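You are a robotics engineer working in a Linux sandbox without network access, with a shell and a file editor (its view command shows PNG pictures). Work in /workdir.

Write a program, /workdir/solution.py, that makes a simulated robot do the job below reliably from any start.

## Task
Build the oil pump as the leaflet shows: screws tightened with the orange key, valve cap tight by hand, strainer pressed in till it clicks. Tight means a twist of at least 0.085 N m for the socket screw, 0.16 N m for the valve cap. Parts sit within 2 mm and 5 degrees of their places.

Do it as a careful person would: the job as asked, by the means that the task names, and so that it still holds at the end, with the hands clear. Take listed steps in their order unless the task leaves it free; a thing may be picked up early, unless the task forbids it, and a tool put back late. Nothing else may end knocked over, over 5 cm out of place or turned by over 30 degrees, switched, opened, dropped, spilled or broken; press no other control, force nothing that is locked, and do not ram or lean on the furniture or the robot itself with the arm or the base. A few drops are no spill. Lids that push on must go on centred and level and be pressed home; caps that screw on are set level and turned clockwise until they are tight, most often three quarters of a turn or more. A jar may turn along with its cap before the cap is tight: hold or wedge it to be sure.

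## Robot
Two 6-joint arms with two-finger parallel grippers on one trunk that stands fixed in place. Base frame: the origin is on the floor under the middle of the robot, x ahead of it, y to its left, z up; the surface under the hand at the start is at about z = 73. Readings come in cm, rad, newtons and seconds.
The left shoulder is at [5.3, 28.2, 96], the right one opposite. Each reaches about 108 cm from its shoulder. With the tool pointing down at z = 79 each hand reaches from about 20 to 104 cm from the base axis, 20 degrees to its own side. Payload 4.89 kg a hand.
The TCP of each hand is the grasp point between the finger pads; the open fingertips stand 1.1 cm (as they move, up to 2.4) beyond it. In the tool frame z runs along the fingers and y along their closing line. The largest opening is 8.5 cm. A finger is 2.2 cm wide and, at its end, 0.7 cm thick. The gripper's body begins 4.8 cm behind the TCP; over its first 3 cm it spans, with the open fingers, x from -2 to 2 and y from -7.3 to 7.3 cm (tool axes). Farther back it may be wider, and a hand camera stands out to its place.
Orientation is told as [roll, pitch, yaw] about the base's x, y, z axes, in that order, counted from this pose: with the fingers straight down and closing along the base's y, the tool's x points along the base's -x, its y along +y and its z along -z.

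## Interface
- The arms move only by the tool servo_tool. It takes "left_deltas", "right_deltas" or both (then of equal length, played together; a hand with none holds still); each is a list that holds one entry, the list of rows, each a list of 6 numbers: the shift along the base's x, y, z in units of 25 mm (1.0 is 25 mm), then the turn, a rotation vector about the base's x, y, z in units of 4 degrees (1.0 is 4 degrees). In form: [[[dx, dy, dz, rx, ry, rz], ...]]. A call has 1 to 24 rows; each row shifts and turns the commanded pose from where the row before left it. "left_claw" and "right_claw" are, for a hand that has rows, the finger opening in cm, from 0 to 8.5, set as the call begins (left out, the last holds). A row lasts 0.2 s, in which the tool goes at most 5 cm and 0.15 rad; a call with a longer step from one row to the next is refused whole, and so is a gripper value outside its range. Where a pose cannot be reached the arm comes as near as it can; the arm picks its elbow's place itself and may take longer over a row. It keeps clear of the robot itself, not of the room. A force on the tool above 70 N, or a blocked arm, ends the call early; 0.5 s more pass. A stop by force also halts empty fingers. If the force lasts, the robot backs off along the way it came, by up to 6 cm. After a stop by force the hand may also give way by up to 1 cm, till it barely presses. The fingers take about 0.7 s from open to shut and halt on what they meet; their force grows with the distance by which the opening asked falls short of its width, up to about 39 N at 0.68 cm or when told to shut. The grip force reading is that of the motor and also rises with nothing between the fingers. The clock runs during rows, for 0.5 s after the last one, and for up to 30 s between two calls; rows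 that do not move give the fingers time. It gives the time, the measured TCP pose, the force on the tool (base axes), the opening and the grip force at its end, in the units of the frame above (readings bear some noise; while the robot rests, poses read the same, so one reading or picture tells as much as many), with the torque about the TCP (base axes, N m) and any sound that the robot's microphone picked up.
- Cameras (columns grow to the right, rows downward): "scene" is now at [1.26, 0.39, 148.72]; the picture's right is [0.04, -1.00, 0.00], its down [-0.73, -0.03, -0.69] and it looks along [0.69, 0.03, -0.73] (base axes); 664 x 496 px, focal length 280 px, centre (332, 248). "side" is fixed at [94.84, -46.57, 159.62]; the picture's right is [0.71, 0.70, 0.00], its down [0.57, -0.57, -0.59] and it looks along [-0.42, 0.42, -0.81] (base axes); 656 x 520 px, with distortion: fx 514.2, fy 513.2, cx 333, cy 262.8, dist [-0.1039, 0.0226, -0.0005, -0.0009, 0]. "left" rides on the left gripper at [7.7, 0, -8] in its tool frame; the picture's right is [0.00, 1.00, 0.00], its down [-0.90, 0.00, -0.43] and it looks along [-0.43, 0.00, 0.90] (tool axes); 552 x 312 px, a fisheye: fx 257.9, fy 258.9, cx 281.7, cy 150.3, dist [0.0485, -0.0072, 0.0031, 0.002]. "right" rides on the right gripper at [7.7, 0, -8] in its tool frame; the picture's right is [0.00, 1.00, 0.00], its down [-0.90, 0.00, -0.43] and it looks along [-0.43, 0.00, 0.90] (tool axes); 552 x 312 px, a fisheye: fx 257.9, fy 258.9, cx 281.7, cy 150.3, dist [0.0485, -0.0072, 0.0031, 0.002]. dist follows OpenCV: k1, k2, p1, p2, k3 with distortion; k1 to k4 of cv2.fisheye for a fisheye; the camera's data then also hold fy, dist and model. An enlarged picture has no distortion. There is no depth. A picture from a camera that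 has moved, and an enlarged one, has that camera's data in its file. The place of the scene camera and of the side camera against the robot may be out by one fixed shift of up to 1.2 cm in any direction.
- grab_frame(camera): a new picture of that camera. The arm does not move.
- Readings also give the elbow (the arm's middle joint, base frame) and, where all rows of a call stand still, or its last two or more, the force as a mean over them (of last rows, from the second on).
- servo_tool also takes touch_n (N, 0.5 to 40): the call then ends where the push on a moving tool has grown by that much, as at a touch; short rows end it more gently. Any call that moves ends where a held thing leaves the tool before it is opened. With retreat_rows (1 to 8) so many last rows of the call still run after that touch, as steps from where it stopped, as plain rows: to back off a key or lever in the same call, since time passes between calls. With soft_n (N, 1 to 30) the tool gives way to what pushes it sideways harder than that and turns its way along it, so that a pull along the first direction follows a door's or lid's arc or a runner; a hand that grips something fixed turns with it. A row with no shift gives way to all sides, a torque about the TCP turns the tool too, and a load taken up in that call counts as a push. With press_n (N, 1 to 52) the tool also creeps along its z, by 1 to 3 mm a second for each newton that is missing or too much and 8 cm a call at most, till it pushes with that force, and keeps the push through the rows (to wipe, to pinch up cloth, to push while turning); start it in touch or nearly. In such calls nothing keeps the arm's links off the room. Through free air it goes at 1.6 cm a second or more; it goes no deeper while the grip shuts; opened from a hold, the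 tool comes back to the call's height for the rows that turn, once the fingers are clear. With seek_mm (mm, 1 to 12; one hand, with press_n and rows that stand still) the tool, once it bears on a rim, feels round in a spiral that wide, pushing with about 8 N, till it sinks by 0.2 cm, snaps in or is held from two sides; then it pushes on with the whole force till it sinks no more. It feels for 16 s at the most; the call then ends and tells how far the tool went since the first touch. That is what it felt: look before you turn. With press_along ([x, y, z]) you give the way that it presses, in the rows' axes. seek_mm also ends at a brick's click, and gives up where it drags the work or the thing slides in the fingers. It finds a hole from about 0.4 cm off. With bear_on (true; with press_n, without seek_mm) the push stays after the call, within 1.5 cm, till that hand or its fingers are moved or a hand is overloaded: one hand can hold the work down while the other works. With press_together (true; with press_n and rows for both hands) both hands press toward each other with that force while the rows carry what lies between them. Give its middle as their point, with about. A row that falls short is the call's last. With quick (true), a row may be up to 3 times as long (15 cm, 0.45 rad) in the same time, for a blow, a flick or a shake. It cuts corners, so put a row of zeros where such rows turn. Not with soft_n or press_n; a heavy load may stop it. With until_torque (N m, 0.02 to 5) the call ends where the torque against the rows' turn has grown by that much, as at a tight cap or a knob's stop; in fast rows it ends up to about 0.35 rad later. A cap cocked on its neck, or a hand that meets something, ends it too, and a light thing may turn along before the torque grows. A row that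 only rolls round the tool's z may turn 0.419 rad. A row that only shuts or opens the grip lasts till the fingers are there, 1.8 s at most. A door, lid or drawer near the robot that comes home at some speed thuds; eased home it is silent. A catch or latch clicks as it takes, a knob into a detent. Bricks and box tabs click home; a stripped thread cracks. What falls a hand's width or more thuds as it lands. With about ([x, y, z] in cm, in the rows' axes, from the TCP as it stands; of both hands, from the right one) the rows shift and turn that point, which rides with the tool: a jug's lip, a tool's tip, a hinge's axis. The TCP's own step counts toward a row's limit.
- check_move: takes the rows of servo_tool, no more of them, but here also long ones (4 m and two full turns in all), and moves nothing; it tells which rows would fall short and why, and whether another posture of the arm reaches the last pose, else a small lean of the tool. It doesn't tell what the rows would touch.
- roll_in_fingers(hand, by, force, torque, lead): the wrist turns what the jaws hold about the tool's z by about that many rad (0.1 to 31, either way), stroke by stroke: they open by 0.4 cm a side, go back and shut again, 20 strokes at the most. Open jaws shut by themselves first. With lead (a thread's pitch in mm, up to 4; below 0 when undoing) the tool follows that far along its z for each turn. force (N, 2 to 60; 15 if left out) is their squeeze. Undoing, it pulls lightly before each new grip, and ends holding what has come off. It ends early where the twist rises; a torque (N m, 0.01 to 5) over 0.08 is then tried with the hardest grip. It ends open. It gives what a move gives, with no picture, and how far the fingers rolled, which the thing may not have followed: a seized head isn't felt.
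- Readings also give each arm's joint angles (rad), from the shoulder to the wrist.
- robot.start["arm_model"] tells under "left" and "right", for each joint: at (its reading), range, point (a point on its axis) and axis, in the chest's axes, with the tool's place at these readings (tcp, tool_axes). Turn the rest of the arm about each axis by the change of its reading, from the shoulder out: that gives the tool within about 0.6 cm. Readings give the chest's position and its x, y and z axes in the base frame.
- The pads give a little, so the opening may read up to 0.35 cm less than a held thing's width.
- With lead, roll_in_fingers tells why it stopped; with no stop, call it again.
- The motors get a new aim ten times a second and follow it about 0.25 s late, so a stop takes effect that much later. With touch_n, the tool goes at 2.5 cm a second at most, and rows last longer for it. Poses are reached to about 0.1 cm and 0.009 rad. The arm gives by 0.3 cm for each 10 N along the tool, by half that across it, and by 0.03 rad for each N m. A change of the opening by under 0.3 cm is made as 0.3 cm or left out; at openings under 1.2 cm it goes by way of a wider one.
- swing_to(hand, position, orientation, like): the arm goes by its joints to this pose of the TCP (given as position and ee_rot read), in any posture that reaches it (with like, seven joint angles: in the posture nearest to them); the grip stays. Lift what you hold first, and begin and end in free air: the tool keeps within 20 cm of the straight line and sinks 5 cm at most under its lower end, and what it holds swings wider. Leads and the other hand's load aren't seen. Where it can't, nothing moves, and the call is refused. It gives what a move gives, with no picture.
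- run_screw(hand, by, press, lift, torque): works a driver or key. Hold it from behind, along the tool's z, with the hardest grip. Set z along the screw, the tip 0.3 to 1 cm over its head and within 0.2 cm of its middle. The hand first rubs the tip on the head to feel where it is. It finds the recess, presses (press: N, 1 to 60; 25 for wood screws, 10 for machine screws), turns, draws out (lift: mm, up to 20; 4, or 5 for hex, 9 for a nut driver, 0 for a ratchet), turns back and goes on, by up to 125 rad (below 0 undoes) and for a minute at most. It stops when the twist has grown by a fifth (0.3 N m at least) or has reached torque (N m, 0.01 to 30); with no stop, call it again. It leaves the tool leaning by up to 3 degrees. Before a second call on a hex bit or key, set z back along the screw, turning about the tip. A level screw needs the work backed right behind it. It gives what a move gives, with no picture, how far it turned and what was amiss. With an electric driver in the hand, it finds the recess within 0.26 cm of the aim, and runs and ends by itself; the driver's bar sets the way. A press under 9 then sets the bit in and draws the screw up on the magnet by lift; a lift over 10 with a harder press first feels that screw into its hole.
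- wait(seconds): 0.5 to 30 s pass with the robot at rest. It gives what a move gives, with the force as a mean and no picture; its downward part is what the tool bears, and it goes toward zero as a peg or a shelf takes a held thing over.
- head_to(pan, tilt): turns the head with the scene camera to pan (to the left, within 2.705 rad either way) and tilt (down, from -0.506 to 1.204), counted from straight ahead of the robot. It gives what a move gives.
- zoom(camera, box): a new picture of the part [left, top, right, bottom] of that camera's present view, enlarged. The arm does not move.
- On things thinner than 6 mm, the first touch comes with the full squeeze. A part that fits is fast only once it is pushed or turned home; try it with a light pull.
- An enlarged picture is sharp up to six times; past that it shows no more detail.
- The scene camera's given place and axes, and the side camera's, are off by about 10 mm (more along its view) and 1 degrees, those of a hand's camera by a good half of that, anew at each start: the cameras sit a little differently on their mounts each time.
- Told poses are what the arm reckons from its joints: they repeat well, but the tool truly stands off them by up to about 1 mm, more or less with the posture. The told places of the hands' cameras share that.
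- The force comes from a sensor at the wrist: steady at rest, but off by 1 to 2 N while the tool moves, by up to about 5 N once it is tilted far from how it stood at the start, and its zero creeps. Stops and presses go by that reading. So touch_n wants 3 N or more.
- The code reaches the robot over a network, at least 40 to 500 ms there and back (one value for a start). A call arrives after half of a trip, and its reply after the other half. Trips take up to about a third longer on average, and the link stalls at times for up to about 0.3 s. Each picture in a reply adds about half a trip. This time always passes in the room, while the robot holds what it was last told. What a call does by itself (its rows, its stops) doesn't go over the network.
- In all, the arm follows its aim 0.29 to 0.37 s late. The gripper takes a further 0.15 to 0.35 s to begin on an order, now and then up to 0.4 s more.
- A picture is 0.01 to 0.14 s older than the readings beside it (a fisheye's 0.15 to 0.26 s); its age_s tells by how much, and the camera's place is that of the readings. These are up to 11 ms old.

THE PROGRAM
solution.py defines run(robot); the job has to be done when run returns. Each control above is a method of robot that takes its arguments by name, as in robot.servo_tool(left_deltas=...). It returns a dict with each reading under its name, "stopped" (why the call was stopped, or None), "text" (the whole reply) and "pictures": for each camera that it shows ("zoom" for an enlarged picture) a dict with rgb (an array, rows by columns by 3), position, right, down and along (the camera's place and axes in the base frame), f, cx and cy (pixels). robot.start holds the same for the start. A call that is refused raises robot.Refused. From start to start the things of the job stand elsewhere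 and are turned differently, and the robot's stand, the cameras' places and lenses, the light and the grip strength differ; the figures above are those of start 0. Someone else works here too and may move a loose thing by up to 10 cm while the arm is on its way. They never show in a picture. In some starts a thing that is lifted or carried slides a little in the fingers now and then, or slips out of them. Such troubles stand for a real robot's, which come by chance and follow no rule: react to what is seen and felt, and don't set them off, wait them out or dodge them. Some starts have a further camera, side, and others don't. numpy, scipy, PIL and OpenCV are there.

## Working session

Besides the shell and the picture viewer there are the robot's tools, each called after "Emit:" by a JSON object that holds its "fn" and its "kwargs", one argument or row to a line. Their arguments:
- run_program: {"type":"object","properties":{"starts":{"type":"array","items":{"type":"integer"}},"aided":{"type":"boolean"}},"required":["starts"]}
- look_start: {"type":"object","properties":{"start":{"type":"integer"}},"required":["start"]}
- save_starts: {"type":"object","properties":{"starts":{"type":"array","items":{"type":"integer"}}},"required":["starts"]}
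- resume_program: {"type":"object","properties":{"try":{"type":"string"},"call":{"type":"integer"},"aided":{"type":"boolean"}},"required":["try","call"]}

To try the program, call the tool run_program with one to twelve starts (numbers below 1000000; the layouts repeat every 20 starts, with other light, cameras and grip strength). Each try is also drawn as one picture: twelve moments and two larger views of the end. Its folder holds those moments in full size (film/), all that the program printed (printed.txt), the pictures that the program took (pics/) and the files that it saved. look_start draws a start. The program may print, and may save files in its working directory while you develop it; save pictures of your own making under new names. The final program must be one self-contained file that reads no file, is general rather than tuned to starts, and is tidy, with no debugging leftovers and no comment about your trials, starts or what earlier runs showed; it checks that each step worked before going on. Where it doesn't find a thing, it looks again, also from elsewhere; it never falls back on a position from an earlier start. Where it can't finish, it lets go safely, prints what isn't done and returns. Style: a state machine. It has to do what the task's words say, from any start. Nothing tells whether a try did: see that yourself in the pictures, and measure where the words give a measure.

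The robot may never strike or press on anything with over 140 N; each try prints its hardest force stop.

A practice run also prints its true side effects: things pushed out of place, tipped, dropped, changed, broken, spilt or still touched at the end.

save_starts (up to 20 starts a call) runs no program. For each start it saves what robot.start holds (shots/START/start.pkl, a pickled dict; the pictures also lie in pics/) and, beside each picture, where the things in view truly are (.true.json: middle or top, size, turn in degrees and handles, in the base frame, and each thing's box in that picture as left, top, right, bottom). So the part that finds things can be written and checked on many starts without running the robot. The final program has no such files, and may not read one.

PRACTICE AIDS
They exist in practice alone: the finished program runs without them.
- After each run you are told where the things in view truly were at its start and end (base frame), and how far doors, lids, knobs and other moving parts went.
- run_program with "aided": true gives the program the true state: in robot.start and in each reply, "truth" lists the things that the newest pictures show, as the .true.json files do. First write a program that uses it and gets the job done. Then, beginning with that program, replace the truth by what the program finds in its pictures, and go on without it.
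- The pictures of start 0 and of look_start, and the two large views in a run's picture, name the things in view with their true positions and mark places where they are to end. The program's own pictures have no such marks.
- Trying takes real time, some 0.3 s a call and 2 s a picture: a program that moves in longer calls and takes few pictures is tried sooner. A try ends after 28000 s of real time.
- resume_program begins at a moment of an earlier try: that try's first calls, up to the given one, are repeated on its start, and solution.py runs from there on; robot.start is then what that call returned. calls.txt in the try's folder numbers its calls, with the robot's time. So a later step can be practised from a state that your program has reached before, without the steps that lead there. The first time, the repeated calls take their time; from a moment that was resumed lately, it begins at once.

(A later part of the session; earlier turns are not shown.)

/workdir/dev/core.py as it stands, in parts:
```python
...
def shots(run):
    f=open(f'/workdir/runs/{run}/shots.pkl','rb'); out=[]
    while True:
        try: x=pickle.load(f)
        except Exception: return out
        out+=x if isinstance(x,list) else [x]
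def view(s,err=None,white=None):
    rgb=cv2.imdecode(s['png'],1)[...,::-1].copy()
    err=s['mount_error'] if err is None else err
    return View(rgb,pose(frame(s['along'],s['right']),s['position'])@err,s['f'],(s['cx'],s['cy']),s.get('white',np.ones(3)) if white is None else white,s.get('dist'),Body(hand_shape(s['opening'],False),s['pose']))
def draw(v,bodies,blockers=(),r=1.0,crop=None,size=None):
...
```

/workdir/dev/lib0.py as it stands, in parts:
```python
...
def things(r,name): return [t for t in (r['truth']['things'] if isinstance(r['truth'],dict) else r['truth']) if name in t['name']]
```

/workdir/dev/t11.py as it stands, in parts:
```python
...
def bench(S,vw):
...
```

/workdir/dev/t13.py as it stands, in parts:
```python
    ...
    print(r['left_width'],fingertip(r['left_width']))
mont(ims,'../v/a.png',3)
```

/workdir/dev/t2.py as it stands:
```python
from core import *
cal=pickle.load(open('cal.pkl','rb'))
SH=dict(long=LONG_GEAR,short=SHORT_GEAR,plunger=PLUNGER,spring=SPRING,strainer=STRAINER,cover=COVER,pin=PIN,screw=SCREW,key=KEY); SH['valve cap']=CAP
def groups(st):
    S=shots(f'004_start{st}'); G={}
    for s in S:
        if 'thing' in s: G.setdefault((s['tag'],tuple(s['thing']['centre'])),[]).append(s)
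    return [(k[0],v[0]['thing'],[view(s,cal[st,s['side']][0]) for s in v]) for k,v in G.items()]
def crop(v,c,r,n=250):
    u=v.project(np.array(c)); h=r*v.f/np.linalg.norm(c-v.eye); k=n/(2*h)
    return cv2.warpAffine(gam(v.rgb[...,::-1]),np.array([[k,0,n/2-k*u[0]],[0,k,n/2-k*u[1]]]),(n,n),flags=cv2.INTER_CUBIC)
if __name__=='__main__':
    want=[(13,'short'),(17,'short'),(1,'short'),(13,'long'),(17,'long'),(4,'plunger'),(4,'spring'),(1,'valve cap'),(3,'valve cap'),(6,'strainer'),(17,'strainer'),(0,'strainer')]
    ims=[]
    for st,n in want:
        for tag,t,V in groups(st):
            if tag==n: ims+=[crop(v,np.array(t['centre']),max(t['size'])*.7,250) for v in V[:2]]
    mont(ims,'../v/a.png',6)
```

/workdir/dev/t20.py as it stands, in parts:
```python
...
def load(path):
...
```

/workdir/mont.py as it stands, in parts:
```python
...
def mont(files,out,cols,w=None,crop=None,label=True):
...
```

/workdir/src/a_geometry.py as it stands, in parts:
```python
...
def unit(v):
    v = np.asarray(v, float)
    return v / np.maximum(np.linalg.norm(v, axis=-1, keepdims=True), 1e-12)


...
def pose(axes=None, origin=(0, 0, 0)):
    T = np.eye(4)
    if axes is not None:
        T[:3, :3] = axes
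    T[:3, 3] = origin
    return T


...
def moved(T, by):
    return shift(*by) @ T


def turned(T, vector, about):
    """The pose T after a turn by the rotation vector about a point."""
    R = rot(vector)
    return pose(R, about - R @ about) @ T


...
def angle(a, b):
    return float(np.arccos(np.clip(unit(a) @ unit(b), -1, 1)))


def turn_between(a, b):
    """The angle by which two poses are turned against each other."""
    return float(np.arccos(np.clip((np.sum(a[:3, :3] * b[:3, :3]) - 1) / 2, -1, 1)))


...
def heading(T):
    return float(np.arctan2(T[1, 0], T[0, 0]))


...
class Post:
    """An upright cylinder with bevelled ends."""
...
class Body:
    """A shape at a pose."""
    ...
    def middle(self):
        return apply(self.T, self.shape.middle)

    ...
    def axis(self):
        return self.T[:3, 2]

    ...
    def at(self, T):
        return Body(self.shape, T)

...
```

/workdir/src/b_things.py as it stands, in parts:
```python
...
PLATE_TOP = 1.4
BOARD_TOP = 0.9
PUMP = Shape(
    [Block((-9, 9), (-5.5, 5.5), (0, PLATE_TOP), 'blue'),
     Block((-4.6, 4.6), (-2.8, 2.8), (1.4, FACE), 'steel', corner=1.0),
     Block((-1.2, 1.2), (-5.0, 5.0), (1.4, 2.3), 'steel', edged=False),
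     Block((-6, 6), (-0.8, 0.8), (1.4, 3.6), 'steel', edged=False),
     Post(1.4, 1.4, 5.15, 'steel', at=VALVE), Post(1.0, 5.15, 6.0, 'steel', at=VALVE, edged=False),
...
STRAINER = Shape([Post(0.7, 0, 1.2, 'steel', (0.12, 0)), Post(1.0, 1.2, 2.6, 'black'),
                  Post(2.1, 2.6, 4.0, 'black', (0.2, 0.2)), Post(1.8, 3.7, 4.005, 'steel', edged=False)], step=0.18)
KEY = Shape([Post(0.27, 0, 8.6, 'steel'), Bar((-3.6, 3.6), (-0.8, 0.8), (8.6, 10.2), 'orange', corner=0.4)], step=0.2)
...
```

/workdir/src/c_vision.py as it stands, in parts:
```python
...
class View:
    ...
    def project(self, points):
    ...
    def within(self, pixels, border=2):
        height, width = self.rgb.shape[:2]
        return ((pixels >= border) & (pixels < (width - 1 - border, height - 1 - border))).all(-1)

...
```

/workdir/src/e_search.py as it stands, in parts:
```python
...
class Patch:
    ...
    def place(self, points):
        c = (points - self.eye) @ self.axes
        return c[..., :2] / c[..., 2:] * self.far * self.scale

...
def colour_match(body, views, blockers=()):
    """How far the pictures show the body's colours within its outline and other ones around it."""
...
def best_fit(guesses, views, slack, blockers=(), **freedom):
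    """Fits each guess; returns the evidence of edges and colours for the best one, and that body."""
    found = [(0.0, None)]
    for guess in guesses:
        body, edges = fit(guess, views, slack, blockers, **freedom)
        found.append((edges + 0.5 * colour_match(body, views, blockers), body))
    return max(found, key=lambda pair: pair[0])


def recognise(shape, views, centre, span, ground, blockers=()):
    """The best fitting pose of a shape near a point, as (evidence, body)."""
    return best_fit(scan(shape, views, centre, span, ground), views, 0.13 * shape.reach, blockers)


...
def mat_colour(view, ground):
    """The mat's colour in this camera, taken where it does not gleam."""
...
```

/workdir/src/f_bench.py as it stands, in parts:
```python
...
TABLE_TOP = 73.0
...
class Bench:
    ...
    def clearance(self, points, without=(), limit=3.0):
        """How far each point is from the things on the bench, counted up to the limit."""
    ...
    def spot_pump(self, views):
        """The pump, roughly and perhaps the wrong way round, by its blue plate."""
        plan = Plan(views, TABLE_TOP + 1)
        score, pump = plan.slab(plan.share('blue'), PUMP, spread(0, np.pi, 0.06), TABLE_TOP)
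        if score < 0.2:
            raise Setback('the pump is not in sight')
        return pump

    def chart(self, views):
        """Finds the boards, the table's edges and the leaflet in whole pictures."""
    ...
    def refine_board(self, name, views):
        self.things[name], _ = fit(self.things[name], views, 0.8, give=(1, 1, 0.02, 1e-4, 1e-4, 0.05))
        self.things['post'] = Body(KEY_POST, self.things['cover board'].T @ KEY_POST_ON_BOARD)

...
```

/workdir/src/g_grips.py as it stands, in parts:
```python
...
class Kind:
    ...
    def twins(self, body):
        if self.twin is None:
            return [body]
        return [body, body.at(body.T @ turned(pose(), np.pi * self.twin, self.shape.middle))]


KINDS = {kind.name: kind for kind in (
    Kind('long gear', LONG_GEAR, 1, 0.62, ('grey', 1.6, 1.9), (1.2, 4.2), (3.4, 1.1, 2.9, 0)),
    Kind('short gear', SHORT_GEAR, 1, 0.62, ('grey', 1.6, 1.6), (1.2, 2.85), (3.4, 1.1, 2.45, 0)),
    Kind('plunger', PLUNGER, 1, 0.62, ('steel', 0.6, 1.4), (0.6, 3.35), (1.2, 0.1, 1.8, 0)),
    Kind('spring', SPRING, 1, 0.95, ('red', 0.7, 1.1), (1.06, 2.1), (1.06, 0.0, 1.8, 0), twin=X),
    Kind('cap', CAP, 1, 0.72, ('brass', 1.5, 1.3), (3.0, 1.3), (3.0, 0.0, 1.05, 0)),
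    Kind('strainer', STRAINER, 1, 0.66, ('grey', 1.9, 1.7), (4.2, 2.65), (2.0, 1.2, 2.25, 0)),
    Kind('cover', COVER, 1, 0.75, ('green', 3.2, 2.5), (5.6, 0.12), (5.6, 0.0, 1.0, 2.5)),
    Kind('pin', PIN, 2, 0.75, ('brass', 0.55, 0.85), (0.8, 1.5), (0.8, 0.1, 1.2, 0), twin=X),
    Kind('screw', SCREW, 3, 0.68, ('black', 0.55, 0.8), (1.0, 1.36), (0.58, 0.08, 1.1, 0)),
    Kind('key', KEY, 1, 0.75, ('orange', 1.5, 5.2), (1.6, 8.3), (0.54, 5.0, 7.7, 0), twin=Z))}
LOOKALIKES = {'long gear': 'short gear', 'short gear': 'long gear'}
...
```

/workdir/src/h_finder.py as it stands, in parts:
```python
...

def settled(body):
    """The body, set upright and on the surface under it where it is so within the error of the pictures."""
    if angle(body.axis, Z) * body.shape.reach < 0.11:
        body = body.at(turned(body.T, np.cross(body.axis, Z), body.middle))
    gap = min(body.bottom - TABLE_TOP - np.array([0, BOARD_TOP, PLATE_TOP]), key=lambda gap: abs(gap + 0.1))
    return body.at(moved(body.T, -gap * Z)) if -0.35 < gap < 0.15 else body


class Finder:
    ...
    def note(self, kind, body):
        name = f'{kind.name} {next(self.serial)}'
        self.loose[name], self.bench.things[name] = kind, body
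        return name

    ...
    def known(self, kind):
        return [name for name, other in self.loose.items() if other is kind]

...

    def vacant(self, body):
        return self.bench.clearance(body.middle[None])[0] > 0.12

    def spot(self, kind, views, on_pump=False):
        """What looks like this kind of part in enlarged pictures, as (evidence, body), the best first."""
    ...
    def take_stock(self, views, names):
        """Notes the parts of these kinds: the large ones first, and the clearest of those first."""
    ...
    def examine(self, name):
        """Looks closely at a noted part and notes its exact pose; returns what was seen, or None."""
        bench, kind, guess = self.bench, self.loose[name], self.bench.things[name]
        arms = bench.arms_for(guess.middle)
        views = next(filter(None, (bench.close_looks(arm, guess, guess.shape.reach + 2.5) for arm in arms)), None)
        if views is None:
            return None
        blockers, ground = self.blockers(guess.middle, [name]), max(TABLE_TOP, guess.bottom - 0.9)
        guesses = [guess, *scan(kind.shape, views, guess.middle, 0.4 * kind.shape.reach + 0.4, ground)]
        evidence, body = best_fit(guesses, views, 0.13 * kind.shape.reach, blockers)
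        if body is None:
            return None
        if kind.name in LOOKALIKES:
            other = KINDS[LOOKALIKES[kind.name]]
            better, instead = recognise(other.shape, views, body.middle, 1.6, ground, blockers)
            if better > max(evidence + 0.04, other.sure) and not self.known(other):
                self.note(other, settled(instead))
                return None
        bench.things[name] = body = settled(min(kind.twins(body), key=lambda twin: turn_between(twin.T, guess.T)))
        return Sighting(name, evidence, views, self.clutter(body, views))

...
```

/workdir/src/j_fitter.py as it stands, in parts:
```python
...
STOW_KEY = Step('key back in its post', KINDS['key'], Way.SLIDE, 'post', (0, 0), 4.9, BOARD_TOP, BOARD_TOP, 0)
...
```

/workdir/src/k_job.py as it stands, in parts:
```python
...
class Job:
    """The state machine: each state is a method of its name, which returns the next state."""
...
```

```bash
cd /workdir/dev && cat > t30.py <<'E'
# offline: chart + take_stock + close fits with the real code on the run-004 pictures
from t2 import *
P=pickle.load(open('poses.pkl','rb'))
NAME={'long':'long gear','short':'short gear','valve cap':'cap'}
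class Rb:
    class Refused(Exception): pass
def slim(x):
    s=copy.copy(x.shape); s._edges,s._surface,s._looks=None,{},{}; return Body(s,x.T)
def setup(st):
    S=shots(f'004_start{st}'); W={}
    for s in S[:2]: W[s['side']]=mat_colour(view(s,cal[st,s['side']][0]),73)
    return S,lambda s:view(s,cal[st,s['side']][0],W[s['side']])
def make(st):
    r=Rb(); r.start=pickle.load(open(f'/workdir/shots/{st}/start.pkl','rb'))
    S,vw=setup(st); job=Job(r); b=job.bench
    wide=[vw(s) for s in S if s['tag'] in('overview','survey') and s.get('dist') is not None]
    rough=b.spot_pump(wide[:2]); b.place('pump',Body(PUMP,cal[st,'left'][1])); b.chart(wide[:2]); b.chart(wide)
    return job,S,vw
if __name__=='__main__':
  import resource
  for st in map(int,sys.argv[1:]):
    t0=time.time(); job,S,vw=make(st); b,f=job.bench,job.finder
    close={n:[vw(s) for s in S if s['tag']=='survey' and s['side']==side and s.get('dist') is None] for n,side in(('cover board','right'),('gear board','left'))}
    for n in close: b.refine_board(n,close[n])
    world={k:v.T for k,v in b.things.items()}; world['table']=(b.things['table'].shape.low,b.things['table'].shape.high); world['wall']=b.things['wall'].shape.low[1]
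    pickle.dump(world,open(f'world{st}.pkl','wb'))
    f.note(KINDS['key'],job.fitter.place(STOW_KEY,STOW_KEY.home)); t1=time.time()
    f.take_stock(close['cover board'],('cover','pin','screw')); f.take_stock(close['gear board'],('long gear','short gear','plunger','spring','cap','strainer'))
    line=''
    for s,tag,t,T,a in P:
        if s!=st: continue
        k=KINDS[NAME.get(tag,tag)]; x=Body(k.shape,T); c=[b.things[n] for n in f.known(k)]
        y=min(c,key=lambda y:np.linalg.norm(y.middle-x.middle),default=None)
        d=np.linalg.norm(y.middle-x.middle) if y else 99; an=min(np.degrees(angle(z.axis,x.axis)) for z in k.twins(y)) if y else 0
        if d>.35 or an>12: line+=' %s(%.1f,%.0f)'%(k.name,d,an)
    print(st,len(f.loose),line,'| %.0f+%.0fs'%(t1-t0,time.time()-t1),resource.getrusage(0).ru_maxrss//1024,'MB',flush=True)
E
export OMP_NUM_THREADS=1 OPENBLAS_NUM_THREADS=1; (timeout 550 python3 t30.py 0 1 2 3 4 6 > o1.txt 2>&1 &) ; timeout 550 python3 t30.py 7 9 12 13 16 17 2>&1 | tail -20; sleep 5; tail -20 o1.txt
```

```text
7 13  spring(0.5,1) | 2+24s 246 MB
9 13  | 2+14s 289 MB
12 12  screw(3.7,122) | 2+11s 290 MB
13 13  screw(3.8,37) | 2+25s 294 MB
16 13  long gear(3.9,74) strainer(0.7,27) screw(9.0,55) screw(12.5,98) | 2+25s 294 MB
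17 13  | 2+29s 298 MB
0 13  spring(0.6,3) strainer(0.5,6) cover(0.4,1) | 2+28s 243 MB
1 13  strainer(0.4,2) pin(0.4,5) screw(0.3,17) | 2+19s 284 MB
2 13  cap(0.4,6) screw(0.1,26) | 1+20s 289 MB
3 13  long gear(0.8,5) short gear(0.6,1) plunger(40.5,108) spring(0.5,0) screw(6.8,64) | 1+20s 293 MB
4 13  short gear(0.2,174) plunger(0.3,13) strainer(0.4,11) screw(5.5,136) screw(0.4,48) | 2+25s 296 MB
```

```bash
cd /workdir/dev && cat o1.txt | tail -1; cat > t31.py <<'E'
from t30 import *
ims=[]
for a in sys.argv[1:]:
    st,kn=a.split(':'); st=int(st); kn=NAME.get(kn,kn); k=KINDS[kn]
    job,S,vw=make(st); b,f=job.bench,job.finder
    side,n=('right','cover board') if kn in('cover','pin','screw') else ('left','gear board')
    V=[vw(s) for s in S if s['tag']=='survey' and s['side']==side and s.get('dist') is None]
    print(V[0].rgb.shape,len(V))
    b.refine_board(n,V)
    tr=[]
    for s,tag,t,T,a in P:
        if s==st:
            kk=KINDS[NAME.get(tag,tag)]
            if kk is k: tr.append(Body(k.shape,T))
            elif kk.blob[1]>1: f.note(kk,Body(kk.shape,T))
    found=f.spot(k,V)
    print(st,kn,[('%.2f'%e,'%.1f'%min(np.linalg.norm(x.middle-t.middle) for t in tr)) for e,x in found],'truth',['%.2f'%best_fit([t],V,.15)[0] for t in tr], [t.middle.round(1).tolist() for t in tr])
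    for lab,x in [('T',t) for t in tr]+[('%.2f'%e,x) for e,x in found[:4] if min(np.linalg.norm(x.middle-t.middle) for t in tr)>1]:
        for v in [v for v in V if v.within(v.project(x.middle))][:2]:
            im=draw(v,[x],r=.3,crop=2.5,size=150); cv2.putText(im,f'{st}{kn} {lab}',(0,10),0,.4,(0,255,255)); ims.append(im)
mont(ims,'../v/a.png',10)
E
export OMP_NUM_THREADS=1 OPENBLAS_NUM_THREADS=1; python3 t31.py 3:plunger 3:screw 4:screw 12:screw 13:screw 16:screw
```

```text
6 13  long gear(0.4,0) plunger(0.4,6) screw(0.4,5) | 2+25s 296 MB
(552, 552, 3) 4
3 plunger [('0.65', '40.5'), ('0.61', '43.9'), ('0.61', '40.5'), ('0.55', '40.4'), ('0.55', '0.5'), ('0.54', '47.6'), ('0.50', '34.6'), ('0.46', '28.8')] truth ['0.74'] [[79.6, 14.7, 76.1]]
(552, 552, 3) 4
3 screw [('0.98', '0.1'), ('0.95', '0.2'), ('0.72', '25.1'), ('0.69', '26.9'), ('0.66', '20.3'), ('0.66', '21.4'), ('0.46', '29.5')] truth ['0.83', '0.95', '0.95'] [[68.8, -20.7, 74.3], [70.5, -27.3, 74.2], [61.1, -40.9, 73.3]]
(552, 552, 3) 4
4 screw [('1.01', '0.1'), ('0.98', '0.2'), ('0.74', '19.4'), ('0.73', '19.8'), ('0.65', '21.4'), ('0.63', '24.4'), ('0.63', '19.4'), ('0.51', '8.1'), ('0.50', '26.0'), ('0.47', '27.2')] truth ['1.03', '0.94', '0.96'] [[68.5, -15.1, 74.3], [65.3, -19.7, 74.3], [70.9, -24.6, 74.3]]
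(552, 552, 3) 4
12 screw [('1.02', '0.1'), ('1.01', '0.2'), ('0.98', '0.2')] truth ['1.00', '1.00', '0.99'] [[57.6, -15.6, 73.4], [66.4, -25.6, 74.3], [69.9, -26.9, 74.3]]
(552, 552, 3) 4
13 screw [('0.88', '0.1'), ('0.86', '0.1'), ('0.79', '29.0'), ('0.69', '22.2'), ('0.66', '26.3'), ('0.65', '24.2'), ('0.63', '32.1'), ('0.61', '26.2'), ('0.57', '24.7'), ('0.51', '27.1')] truth ['0.85', '0.89', '0.88'] [[51.1, -33.6, 74.2], [50.4, -37.4, 74.1], [57.1, -41.2, 74.2]]
(552, 552, 3) 4
16 screw [('0.93', '0.1'), ('0.75', '27.6'), ('0.65', '20.1'), ('0.62', '29.7'), ('0.61', '28.9'), ('0.54', '31.5'), ('0.51', '38.4')] truth ['0.93', '0.87', '0.90'] [[48.2, -16.4, 73.3], [56.8, -19.0, 74.2], [59.1, -22.4, 74.2]]
```

View /workdir/v/a.png

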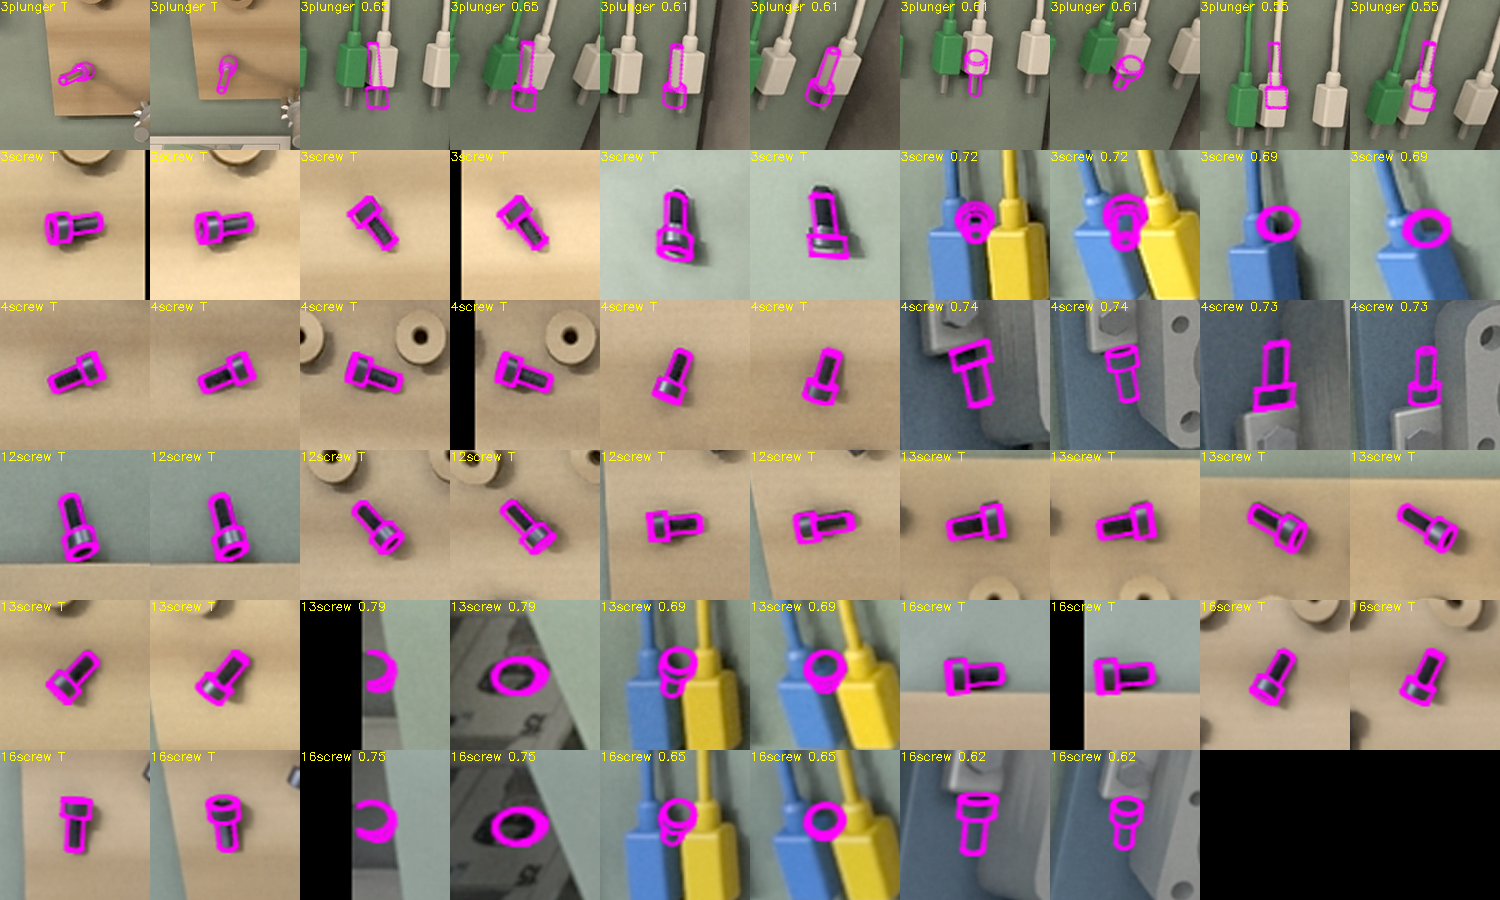

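```bash
cd /workdir/dev && python3 - <<'E'
import re
p='/workdir/src/h_finder.py'; s=open(p).read()
s=s.replace('''    def vacant(self, body):
        return self.bench.clearance(body.middle[None])[0] > 0.12
''','''    def vacant(self, body):
        """Whether nothing else is known to be where the body is."""
        return self.bench.clearance(body.middle[None] + 0.4 * Z, ['table'])[0] > 0.12
''')
open(p,'w').write(s)
E
cat > t32.py <<'E'
# evidence of true parts and of wrong kinds in close looks
from t30 import *
import resource
for st in map(int,sys.argv[1:]):
    job,S,vw=make(st); b,f=job.bench,job.finder
    W=pickle.load(open(f'world{st}.pkl','rb'))
    for n in('gear board','cover board','post'): b.things[n].T=W[n]
    G={}
    for s in S:
        if 'thing' in s: G.setdefault((s['tag'],tuple(s['thing']['centre'])),[]).append(s)
    names={}
    for s,tag,t,T,a in P:
        if s==st: k=KINDS[NAME.get(tag,tag)]; names[tag,tuple(t['centre'])]=f.note(k,Body(k.shape,T))
    line=''; rng=np.random.default_rng(st)
    for key,name in names.items():
        V=[vw(s) for s in G[key]]; true=b.things[name]; k=f.loose[name]
        b.close_looks=lambda *a:V
        b.things[name]=true.at(moved(turned(true.T,rng.normal(0,.1,3),true.middle),rng.normal(0,.25,3)))
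        t0=time.time(); sg=f.examine(name); x=b.things[name]
        d=np.linalg.norm(x.middle-true.middle); an=min(np.degrees(angle(z.axis,true.axis)) for z in k.twins(x))
        b.things[name]=true
        other=rng.choice([q for q in KINDS.values() if q is not k and q.name not in('key','cover') and (q.blob[0]==k.blob[0] or {q.blob[0],k.blob[0]}<={'grey','steel','black'})]+[KINDS['screw'] if k.name!='screw' else KINDS['plunger']])
        e,_=recognise(other.shape,V,true.middle,1.5,73)
        print(st,k.name,len(V),'%.2f'%(sg.evidence if sg else -1),'%.2f %.0f'%(d,an),len(sg.clutter) if sg else 0,'|',other.name,'%.2f'%e,'|%.0fs'%(time.time()-t0),resource.getrusage(0).ru_maxrss//1024,flush=True)
E
export OMP_NUM_THREADS=1 OPENBLAS_NUM_THREADS=1; (timeout 570 python3 t32.py 0 1 2 3 4 6 > o1.txt 2>&1 &) ; timeout 570 python3 t32.py 7 9 12 13 16 17 > o2.txt 2>&1; sleep 15; cat > agg.py <<'E'
import re,collections
T=collections.defaultdict(list);D=collections.defaultdict(list)
for l in open('o1.txt').readlines()+open('o2.txt').readlines():
    m=re.match(r'(\d+) (.+) (\d) (\S+) (\S+) (\S+) (\d+) \| (.+) (\S+) \|(\d+)s (\d+)',l)
    if not m: print(l,end=''); continue
    T[m[2]].append(float(m[4])); D[m[8]].append((float(m[9]),m[2]))
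    if float(m[5])>.25 or float(m[6])>5: print('OFF',l,end='')
for k in T: print(k,sorted(T[k])[:6],max(T[k]),'decoy',sorted(D[k])[::-1][:4])
print(l)
E
python3 agg.py
```

```text
OFF 0 plunger 3 0.69 0.53 0 8 | strainer 0.21 |2s 208
OFF 0 strainer 3 0.69 0.17 8 36 | long gear 0.57 |2s 225
OFF 0 cover 3 1.11 0.33 0 1 | screw 0.41 |5s 225
OFF 1 spring 3 1.16 0.40 0 50 | screw 0.43 |3s 248
OFF 1 strainer 3 0.63 0.30 7 11 | short gear 0.37 |2s 248
OFF 2 strainer 3 0.60 0.23 10 0 | plunger 0.43 |2s 253
OFF 2 cover 3 1.24 0.50 180 1 | screw 0.42 |3s 253
OFF 3 strainer 3 0.75 0.15 6 10 | screw 0.39 |3s 261
OFF 3 cover 3 0.95 0.52 180 0 | screw 0.43 |3s 261
OFF 3 screw 3 0.77 0.18 9 0 | short gear 0.16 |2s 261
OFF 4 strainer 3 0.61 0.43 21 0 | long gear 0.63 |2s 265
OFF 4 cover 3 1.20 0.49 180 0 | screw 0.50 |3s 265
OFF 6 cover 3 0.94 0.26 179 0 | screw 0.41 |3s 265
OFF 9 strainer 3 0.64 0.68 26 3 | long gear 0.58 |2s 249
OFF 12 cap 3 0.89 0.04 6 10 | pin 0.51 |2s 258
OFF 12 strainer 3 0.74 0.18 9 0 | plunger 0.44 |2s 258
OFF 12 cover 3 0.98 0.25 180 7 | screw 0.47 |4s 258
OFF 12 screw 3 0.77 0.08 6 0 | plunger 0.28 |2s 258
OFF 13 strainer 3 0.71 0.09 6 0 | screw 0.37 |3s 263
OFF 16 strainer 3 0.69 0.12 7 8 | long gear 0.60 |2s 263
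OFF 16 cover 3 0.96 0.28 180 0 | screw 0.42 |3s 263
OFF 17 short gear 3 0.51 0.22 8 140 | screw 0.47 |3s 263
OFF 17 cover 3 1.25 0.50 180 15 | screw 0.35 |4s 263
long gear [0.66, 0.68, 0.69, 0.7, 0.72, 0.75] 1.0 decoy [(0.63, 'strainer'), (0.6, 'strainer'), (0.58, 'strainer'), (0.57, 'strainer')]
short gear [0.51, 0.62, 0.65, 0.67, 0.71, 0.75] 0.87 decoy [(0.37, 'strainer'), (0.35, 'strainer'), (0.21, 'screw'), (0.21, 'screw')]
plunger [0.62, 0.69, 0.71, 0.72, 0.75, 0.78] 0.83 decoy [(0.49, 'long gear'), (0.44, 'strainer'), (0.43, 'strainer'), (0.31, 'long gear')]
spring [0.77, 0.84, 1.11, 1.11, 1.14, 1.14] 1.29 decoy []
cap [0.83, 0.84, 0.85, 0.86, 0.89, 0.91] 0.99 decoy [(0.27, 'pin'), (0.26, 'pin'), (0.23, 'pin'), (0.22, 'pin')]
strainer [0.58, 0.6, 0.6, 0.61, 0.63, 0.63] 0.75 decoy [(0.33, 'short gear'), (0.27, 'screw'), (0.26, 'long gear'), (0.23, 'screw')]
cover [0.94, 0.95, 0.96, 0.98, 0.99, 1.04] 1.25 decoy []
pin [0.78, 0.82, 0.84, 0.89, 0.91, 0.91] 1.19 decoy [(0.62, 'cap'), (0.51, 'cap'), (0.49, 'cap'), (0.48, 'cap')]
screw [0.7, 0.72, 0.72, 0.73, 0.73, 0.74] 0.99 decoy [(0.61, 'pin'), (0.57, 'spring'), (0.55, 'spring'), (0.51, 'short gear')]
key [1.02, 1.03, 1.04, 1.04, 1.04, 1.08] 1.25 decoy []
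17 key 3 1.20 0.04 1 0 | screw 0.24 |3s 263
```

```bash
cd /workdir/dev && cat > t33.py <<'E'
from t30 import *
ims=[]
for a in sys.argv[1:]:
    st,kn=a.split(':'); st=int(st)
    job,S,vw=make(st); b,f=job.bench,job.finder
    W=pickle.load(open(f'world{st}.pkl','rb'))
    for n in('gear board','cover board','post'): b.things[n].T=W[n]
    for s,tag,t,T,a in P:
        if s==st and tag==kn:
            k=KINDS[NAME.get(tag,tag)]; name=f.note(k,Body(k.shape,T))
            V=[vw(s) for s in S if 'thing' in s and s['thing']['centre']==t['centre']]
            b.close_looks=lambda *a:V
            sg=f.examine(name); x=b.things[name]
            print(st,kn,'%.2f'%sg.evidence,x.middle,t['centre'],np.degrees(angle(x.axis,Z)).round(),t['tilt'],np.degrees(heading(x.T)).round(),t['yaw'])
            for v in V: ims.append(draw(v,[x],r=.8,crop=1.2,size=250))
            break
mont(ims,'../v/a.png',6)
E
export OMP_NUM_THREADS=1 OPENBLAS_NUM_THREADS=1; python3 t33.py 0:strainer 4:strainer 9:strainer 2:strainer 6:strainer 17:short 2:cover 0:plunger
```

```text
0 strainer 0.68 [77.077 34.917 75.951] [77.1, 35.1, 75.9] 8.0 0 -1.0 12.0
4 strainer 0.69 [69.232 32.845 75.948] [69.2, 32.7, 75.9] 7.0 0 -1.0 104.0
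9 strainer 0.68 [62.501 39.266 75.959] [62.7, 39.1, 75.9] 12.0 0 2.0 79.0
2 strainer 0.62 [70.629 40.687 75.944] [70.7, 40.5, 75.9] 6.0 0 0.0 16.0
6 strainer 0.60 [79.233 34.03  74.638] [79.1, 34.0, 74.6] 68.0 67 32.0 17.0
17 short 0.73 [76.334 30.316 74.705] [76.4, 30.3, 74.7] 91.0 90 87.0 87.0
2 cover 1.24 [ 72.887 -11.056  74.734] [72.8, -11.1, 74.8] 11.0 11 36.0 35.0
0 plunger 0.69 [82.078 23.723 76.6  ] [82.0, 23.8, 76.1] 0.0 0 1.0 108.0
```

View /workdir/v/a.png

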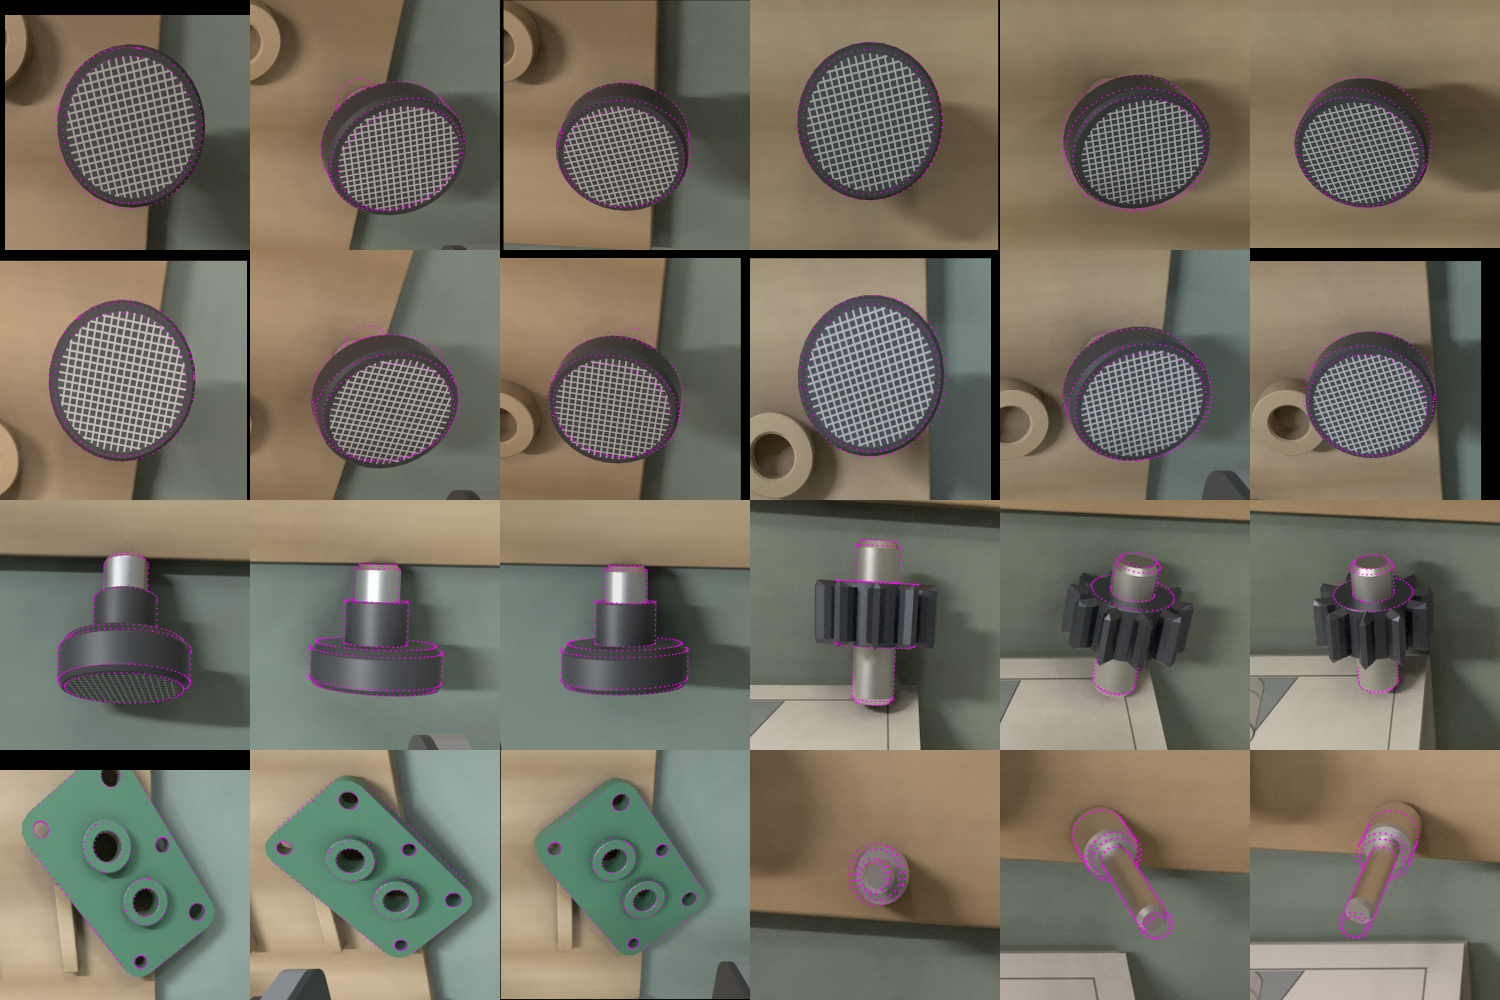

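```bash
cd /workdir/dev && python3 - <<'E'
p='/workdir/src/h_finder.py'; s=open(p).read()
s=s.replace('''def settled(body):
    """The body, set upright and on the surface under it where it is so within the error of the pictures."""
    if angle(body.axis, Z) * body.shape.reach < 0.11:
        body = body.at(turned(body.T, np.cross(body.axis, Z), body.middle))
    gap = min(body.bottom - TABLE_TOP - np.array([0, BOARD_TOP, PLATE_TOP]), key=lambda gap: abs(gap + 0.1))
    return body.at(moved(body.T, -gap * Z)) if -0.35 < gap < 0.15 else body
''','''LEVELS = TABLE_TOP + np.array([0, BOARD_TOP, PLATE_TOP])


def upright(body):
    return body.at(turned(body.T, unit(np.cross(body.axis, Z)) * angle(body.axis, Z), body.middle))


def settled(body):
    """The body, set upright and on the surface under it where it is so within the error of the pictures."""
    if angle(body.axis, Z) * body.shape.reach < 0.11:
        body = upright(body)
    gap = min(body.bottom - LEVELS, key=lambda gap: abs(gap + 0.1))
    return body.at(moved(body.T, -gap * Z)) if -0.35 < gap < 0.15 else body


def standing(body, views, blockers):
    """The best fit of a body that stands upright on one of the surfaces, as (evidence, body)."""
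    body = upright(body)
    guesses = [body.at(moved(body.T, (level - 0.08 - body.bottom) * Z)) for level in LEVELS if abs(level - body.bottom) < 1]
    return best_fit(guesses, views, 0.13 * body.shape.reach, blockers, give=(1, 1, 0.01, 1e-4, 1e-4, 0.5))
''')
s=s.replace('''        if body is None:
            return None
        if kind.name in LOOKALIKES:''','''        if body is None:
            return None
        body = min(kind.twins(body), key=lambda twin: angle(twin.axis, Z) + 0.1 * turn_between(twin.T, guess.T))
        if angle(body.axis, Z) < 0.5:
            steady, stands = standing(body, views, blockers)
            if steady > max(evidence - 0.07, 0):
                evidence, body = max(evidence, steady), stands
        if kind.name in LOOKALIKES:''')
s=s.replace('''        bench.things[name] = body = settled(min(kind.twins(body), key=lambda twin: turn_between(twin.T, guess.T)))
''','''        bench.things[name] = body = settled(body)
''')
open(p,'w').write(s)
p='/workdir/src/g_grips.py'; s=open(p).read()
for n,a,b in(('LONG_GEAR, 1','0.62','0.6'),('SHORT_GEAR, 1','0.62','0.56'),('PLUNGER, 1','0.62','0.6'),('SPRING, 1','0.95','0.8'),('CAP, 1','0.72','0.7'),('STRAINER, 1','0.66','0.54'),('PIN, 2','0.75','0.72'),('SCREW, 3','0.68','0.65')):
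    assert f'{n}, {a},' in s; s=s.replace(f'{n}, {a},',f'{n}, {b},')
open(p,'w').write(s)
E
cat > t34.py <<'E'
from t30 import *
out=[]
for st in map(int,sys.argv[1:]):
    job,S,vw=make(st); b,f=job.bench,job.finder
    W=pickle.load(open(f'world{st}.pkl','rb'))
    for n in('gear board','cover board','post'): b.things[n].T=W[n]
    names=[(f.note(KINDS[NAME.get(tag,tag)],Body(KINDS[NAME.get(tag,tag)].shape,T)),t) for s,tag,t,T,a in P if s==st]
    parts=[]
    for name,t in names:
        V=[vw(s) for s in S if 'thing' in s and s['thing']['centre']==t['centre']]; k=f.loose[name]
        b.close_looks=lambda *a:V
        sg=f.examine(name); x=b.things[name]; d=x.middle-t['centre']; tl=np.degrees(angle(x.axis,Z))
        if np.abs(d).max()>.22 or min(abs(tl-t['tilt']),abs(180-tl-t['tilt']) if k.twin is not None else 99)>4 or sg.evidence<k.sure+.05: print(st,k.name,'%.2f'%sg.evidence,d.round(2),round(tl),t['tilt'],flush=True)
        parts.append((k.name,x.T))
    W['parts']=parts; pickle.dump(W,open(f'world{st}.pkl','wb'))
E
export OMP_NUM_THREADS=1 OPENBLAS_NUM_THREADS=1; (timeout 570 python3 t34.py 0 1 2 3 4 6 > o1.txt 2>&1 &) ; timeout 570 python3 t34.py 7 9 12 13 16 17 > o2.txt 2>&1; sleep 10; cat o1.txt o2.txt
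```

```text
0 strainer 0.68 [-0.02 -0.18  0.05] 8 0
1 strainer 0.63 [-0.2   0.    0.05] 8 0
3 cover 0.95 [ 0.09 -0.15 -0.56] 169 11
3 screw 0.76 [-0.01  0.01  0.07] 85 79
3 screw 0.72 [-0.09 -0.07  0.05] 84 79
4 spring 0.77 [ 0.02 -0.03  0.13] 86 90
4 cover 1.20 [ 0.18  0.07 -0.45] 169 11
6 cover 0.94 [ 0.05  0.07 -0.4 ] 169 11
6 screw 0.70 [-0.03  0.13 -0.13] 66 65
6 screw 0.73 [-0.    0.13  0.12] 74 79
7 strainer 0.58 [-0.01  0.05  0.03] 67 67
9 strainer 0.68 [-0.2   0.17  0.06] 12 0
12 spring 0.84 [-0.02 -0.06  0.04] 90 90
12 strainer 0.74 [ 0.12 -0.2   0.05] 7 0
12 cover 0.98 [-0.02 -0.21 -0.27] 170 10
13 plunger 0.62 [0.   0.06 0.  ] 0 0
13 strainer 0.68 [-0.09 -0.08  0.53] 4 0
16 strainer 0.71 [0.04 0.1  0.05] 7 0
16 cover 0.96 [ 0.1   0.08 -0.37] 170 11
16 screw 0.72 [0.02 0.04 0.05] 83 79
17 cover 1.25 [ 0.01  0.04 -0.64] 180 0
17 pin 0.78 [0.01 0.01 0.1 ] 96 90
```

```bash
cd /workdir/dev && cat > t35.py <<'E'
from t30 import *
ims=[]
for a in sys.argv[1:]:
    st,kn=a.split(':'); st=int(st)
    S,vw=setup(st)
    for s,tag,t,T,a in P:
        if s==st and tag==kn:
            k=KINDS[NAME.get(tag,tag)]; x=Body(k.shape,T)
            V=[vw(s) for s in S if 'thing' in s and s['thing']['centre']==t['centre']]
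            if kn=='cover':
                print(st,[ '%.2f %.0f'%(e,np.degrees(angle(y.axis,Z))) for e,y in (best_fit([g],V,.5) for g in (x,x.at(x.T@turned(pose(),np.pi*Y,.4*Z))))]); break
            e,x=standing(x,V,[])
            print(st,kn,'%.2f'%e,x.middle,t['centre'],np.degrees(angle(x.axis,Z)).round(),t['tilt'])
            for v in V: ims.append(draw(v,[x],r=.7,crop=.85,size=450))
            break
mont(ims,'../v/a.png',3)
E
export OMP_NUM_THREADS=1 OPENBLAS_NUM_THREADS=1; python3 t35.py 0:strainer 9:strainer 2:cover 3:cover 4:cover 6:cover 12:cover 17:cover
```

```text
0 strainer 0.56 [77.288 35.004 75.824] [77.1, 35.1, 75.9] 0.0 0
9 strainer 0.59 [62.832 39.076 75.825] [62.7, 39.1, 75.9] 0.0 0
2 ['1.24 11', '1.24 169']
3 ['0.94 11', '0.95 169']
4 ['1.19 11', '1.20 169']
6 ['0.94 11', '0.94 169']
12 ['0.97 10', '0.98 170']
17 ['1.13 0', '1.14 180']
```

View /workdir/v/a.png

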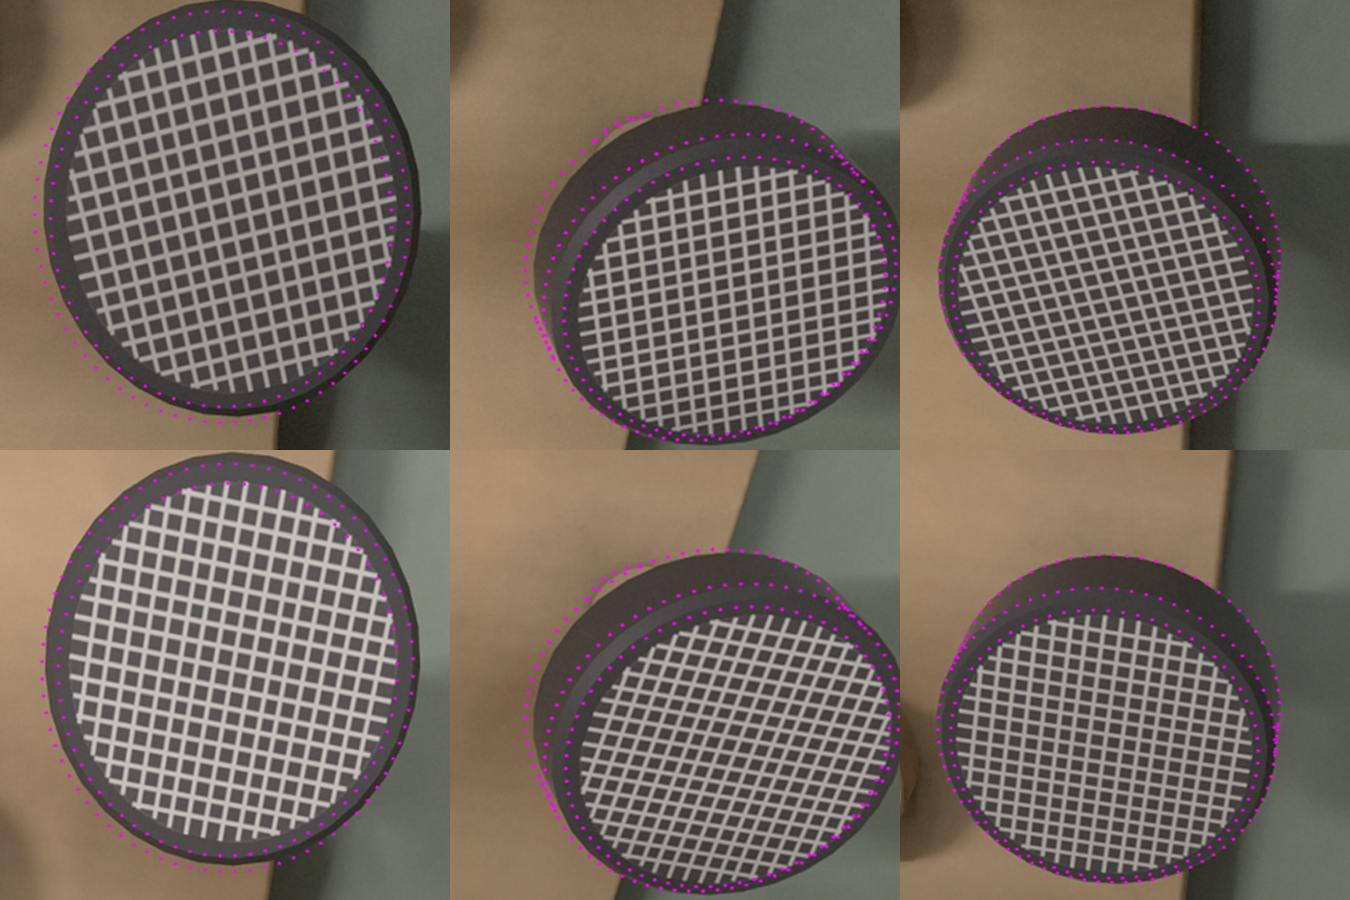

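```bash
cd /workdir/dev && python3 - <<'E'
p='/workdir/src/a_geometry.py'; s=open(p).read()
p2='/workdir/src/b_things.py'; t=open(p2).read()
old='''Post(2.1, 2.6, 4.0, 'black', (0.2, 0.2)), Post(1.8, 3.7, 4.005, 'steel', edged=False)], step=0.18)'''
assert old in t
t=t.replace(old,'''Post(2.1, 2.6, 3.8, 'black', (0.2, 0)), Post(2.1, 3.5, 4.0, 'black', (0, 0.2), edged=False),
                  Post(1.8, 3.7, 4.005, 'steel', edged=False)], step=0.18)''')
open(p2,'w').write(t)
p='/workdir/src/e_search.py'; s=open(p).read()
s=s.replace('''        found.append((edges + 0.5 * colour_match(body, views, blockers), body))''','''        on_its_head = body.axis[2] < -0.8
        found.append((edges + 0.5 * colour_match(body, views, blockers) - 0.06 * on_its_head, body))''')
open(p,'w').write(s)
E
export OMP_NUM_THREADS=1 OPENBLAS_NUM_THREADS=1; (timeout 570 python3 t34.py 0 1 2 3 4 6 > o1.txt 2>&1 &) ; timeout 570 python3 t34.py 7 9 12 13 16 17 > o2.txt 2>&1; sleep 10; cat o1.txt o2.txt
```

```text
1 strainer 0.76 [-0.12  0.16  0.04] 7 0
2 strainer 0.76 [-0.05  0.12  0.04] 5 0
3 cover 0.94 [ 0.08 -0.05  0.22] 11 11
3 screw 0.76 [-0.01  0.01  0.07] 85 79
3 screw 0.72 [-0.09 -0.07  0.05] 84 79
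4 spring 0.77 [ 0.02 -0.03  0.13] 86 90
6 screw 0.70 [-0.03  0.13 -0.13] 66 65
6 screw 0.73 [-0.    0.13  0.12] 74 79
7 strainer 0.58 [-0.01  0.06  0.03] 67 67
12 spring 0.84 [-0.02 -0.06  0.04] 90 90
13 plunger 0.62 [0.   0.06 0.  ] 0 0
16 screw 0.72 [0.02 0.04 0.05] 83 79
17 pin 0.78 [0.01 0.01 0.1 ] 96 90
```

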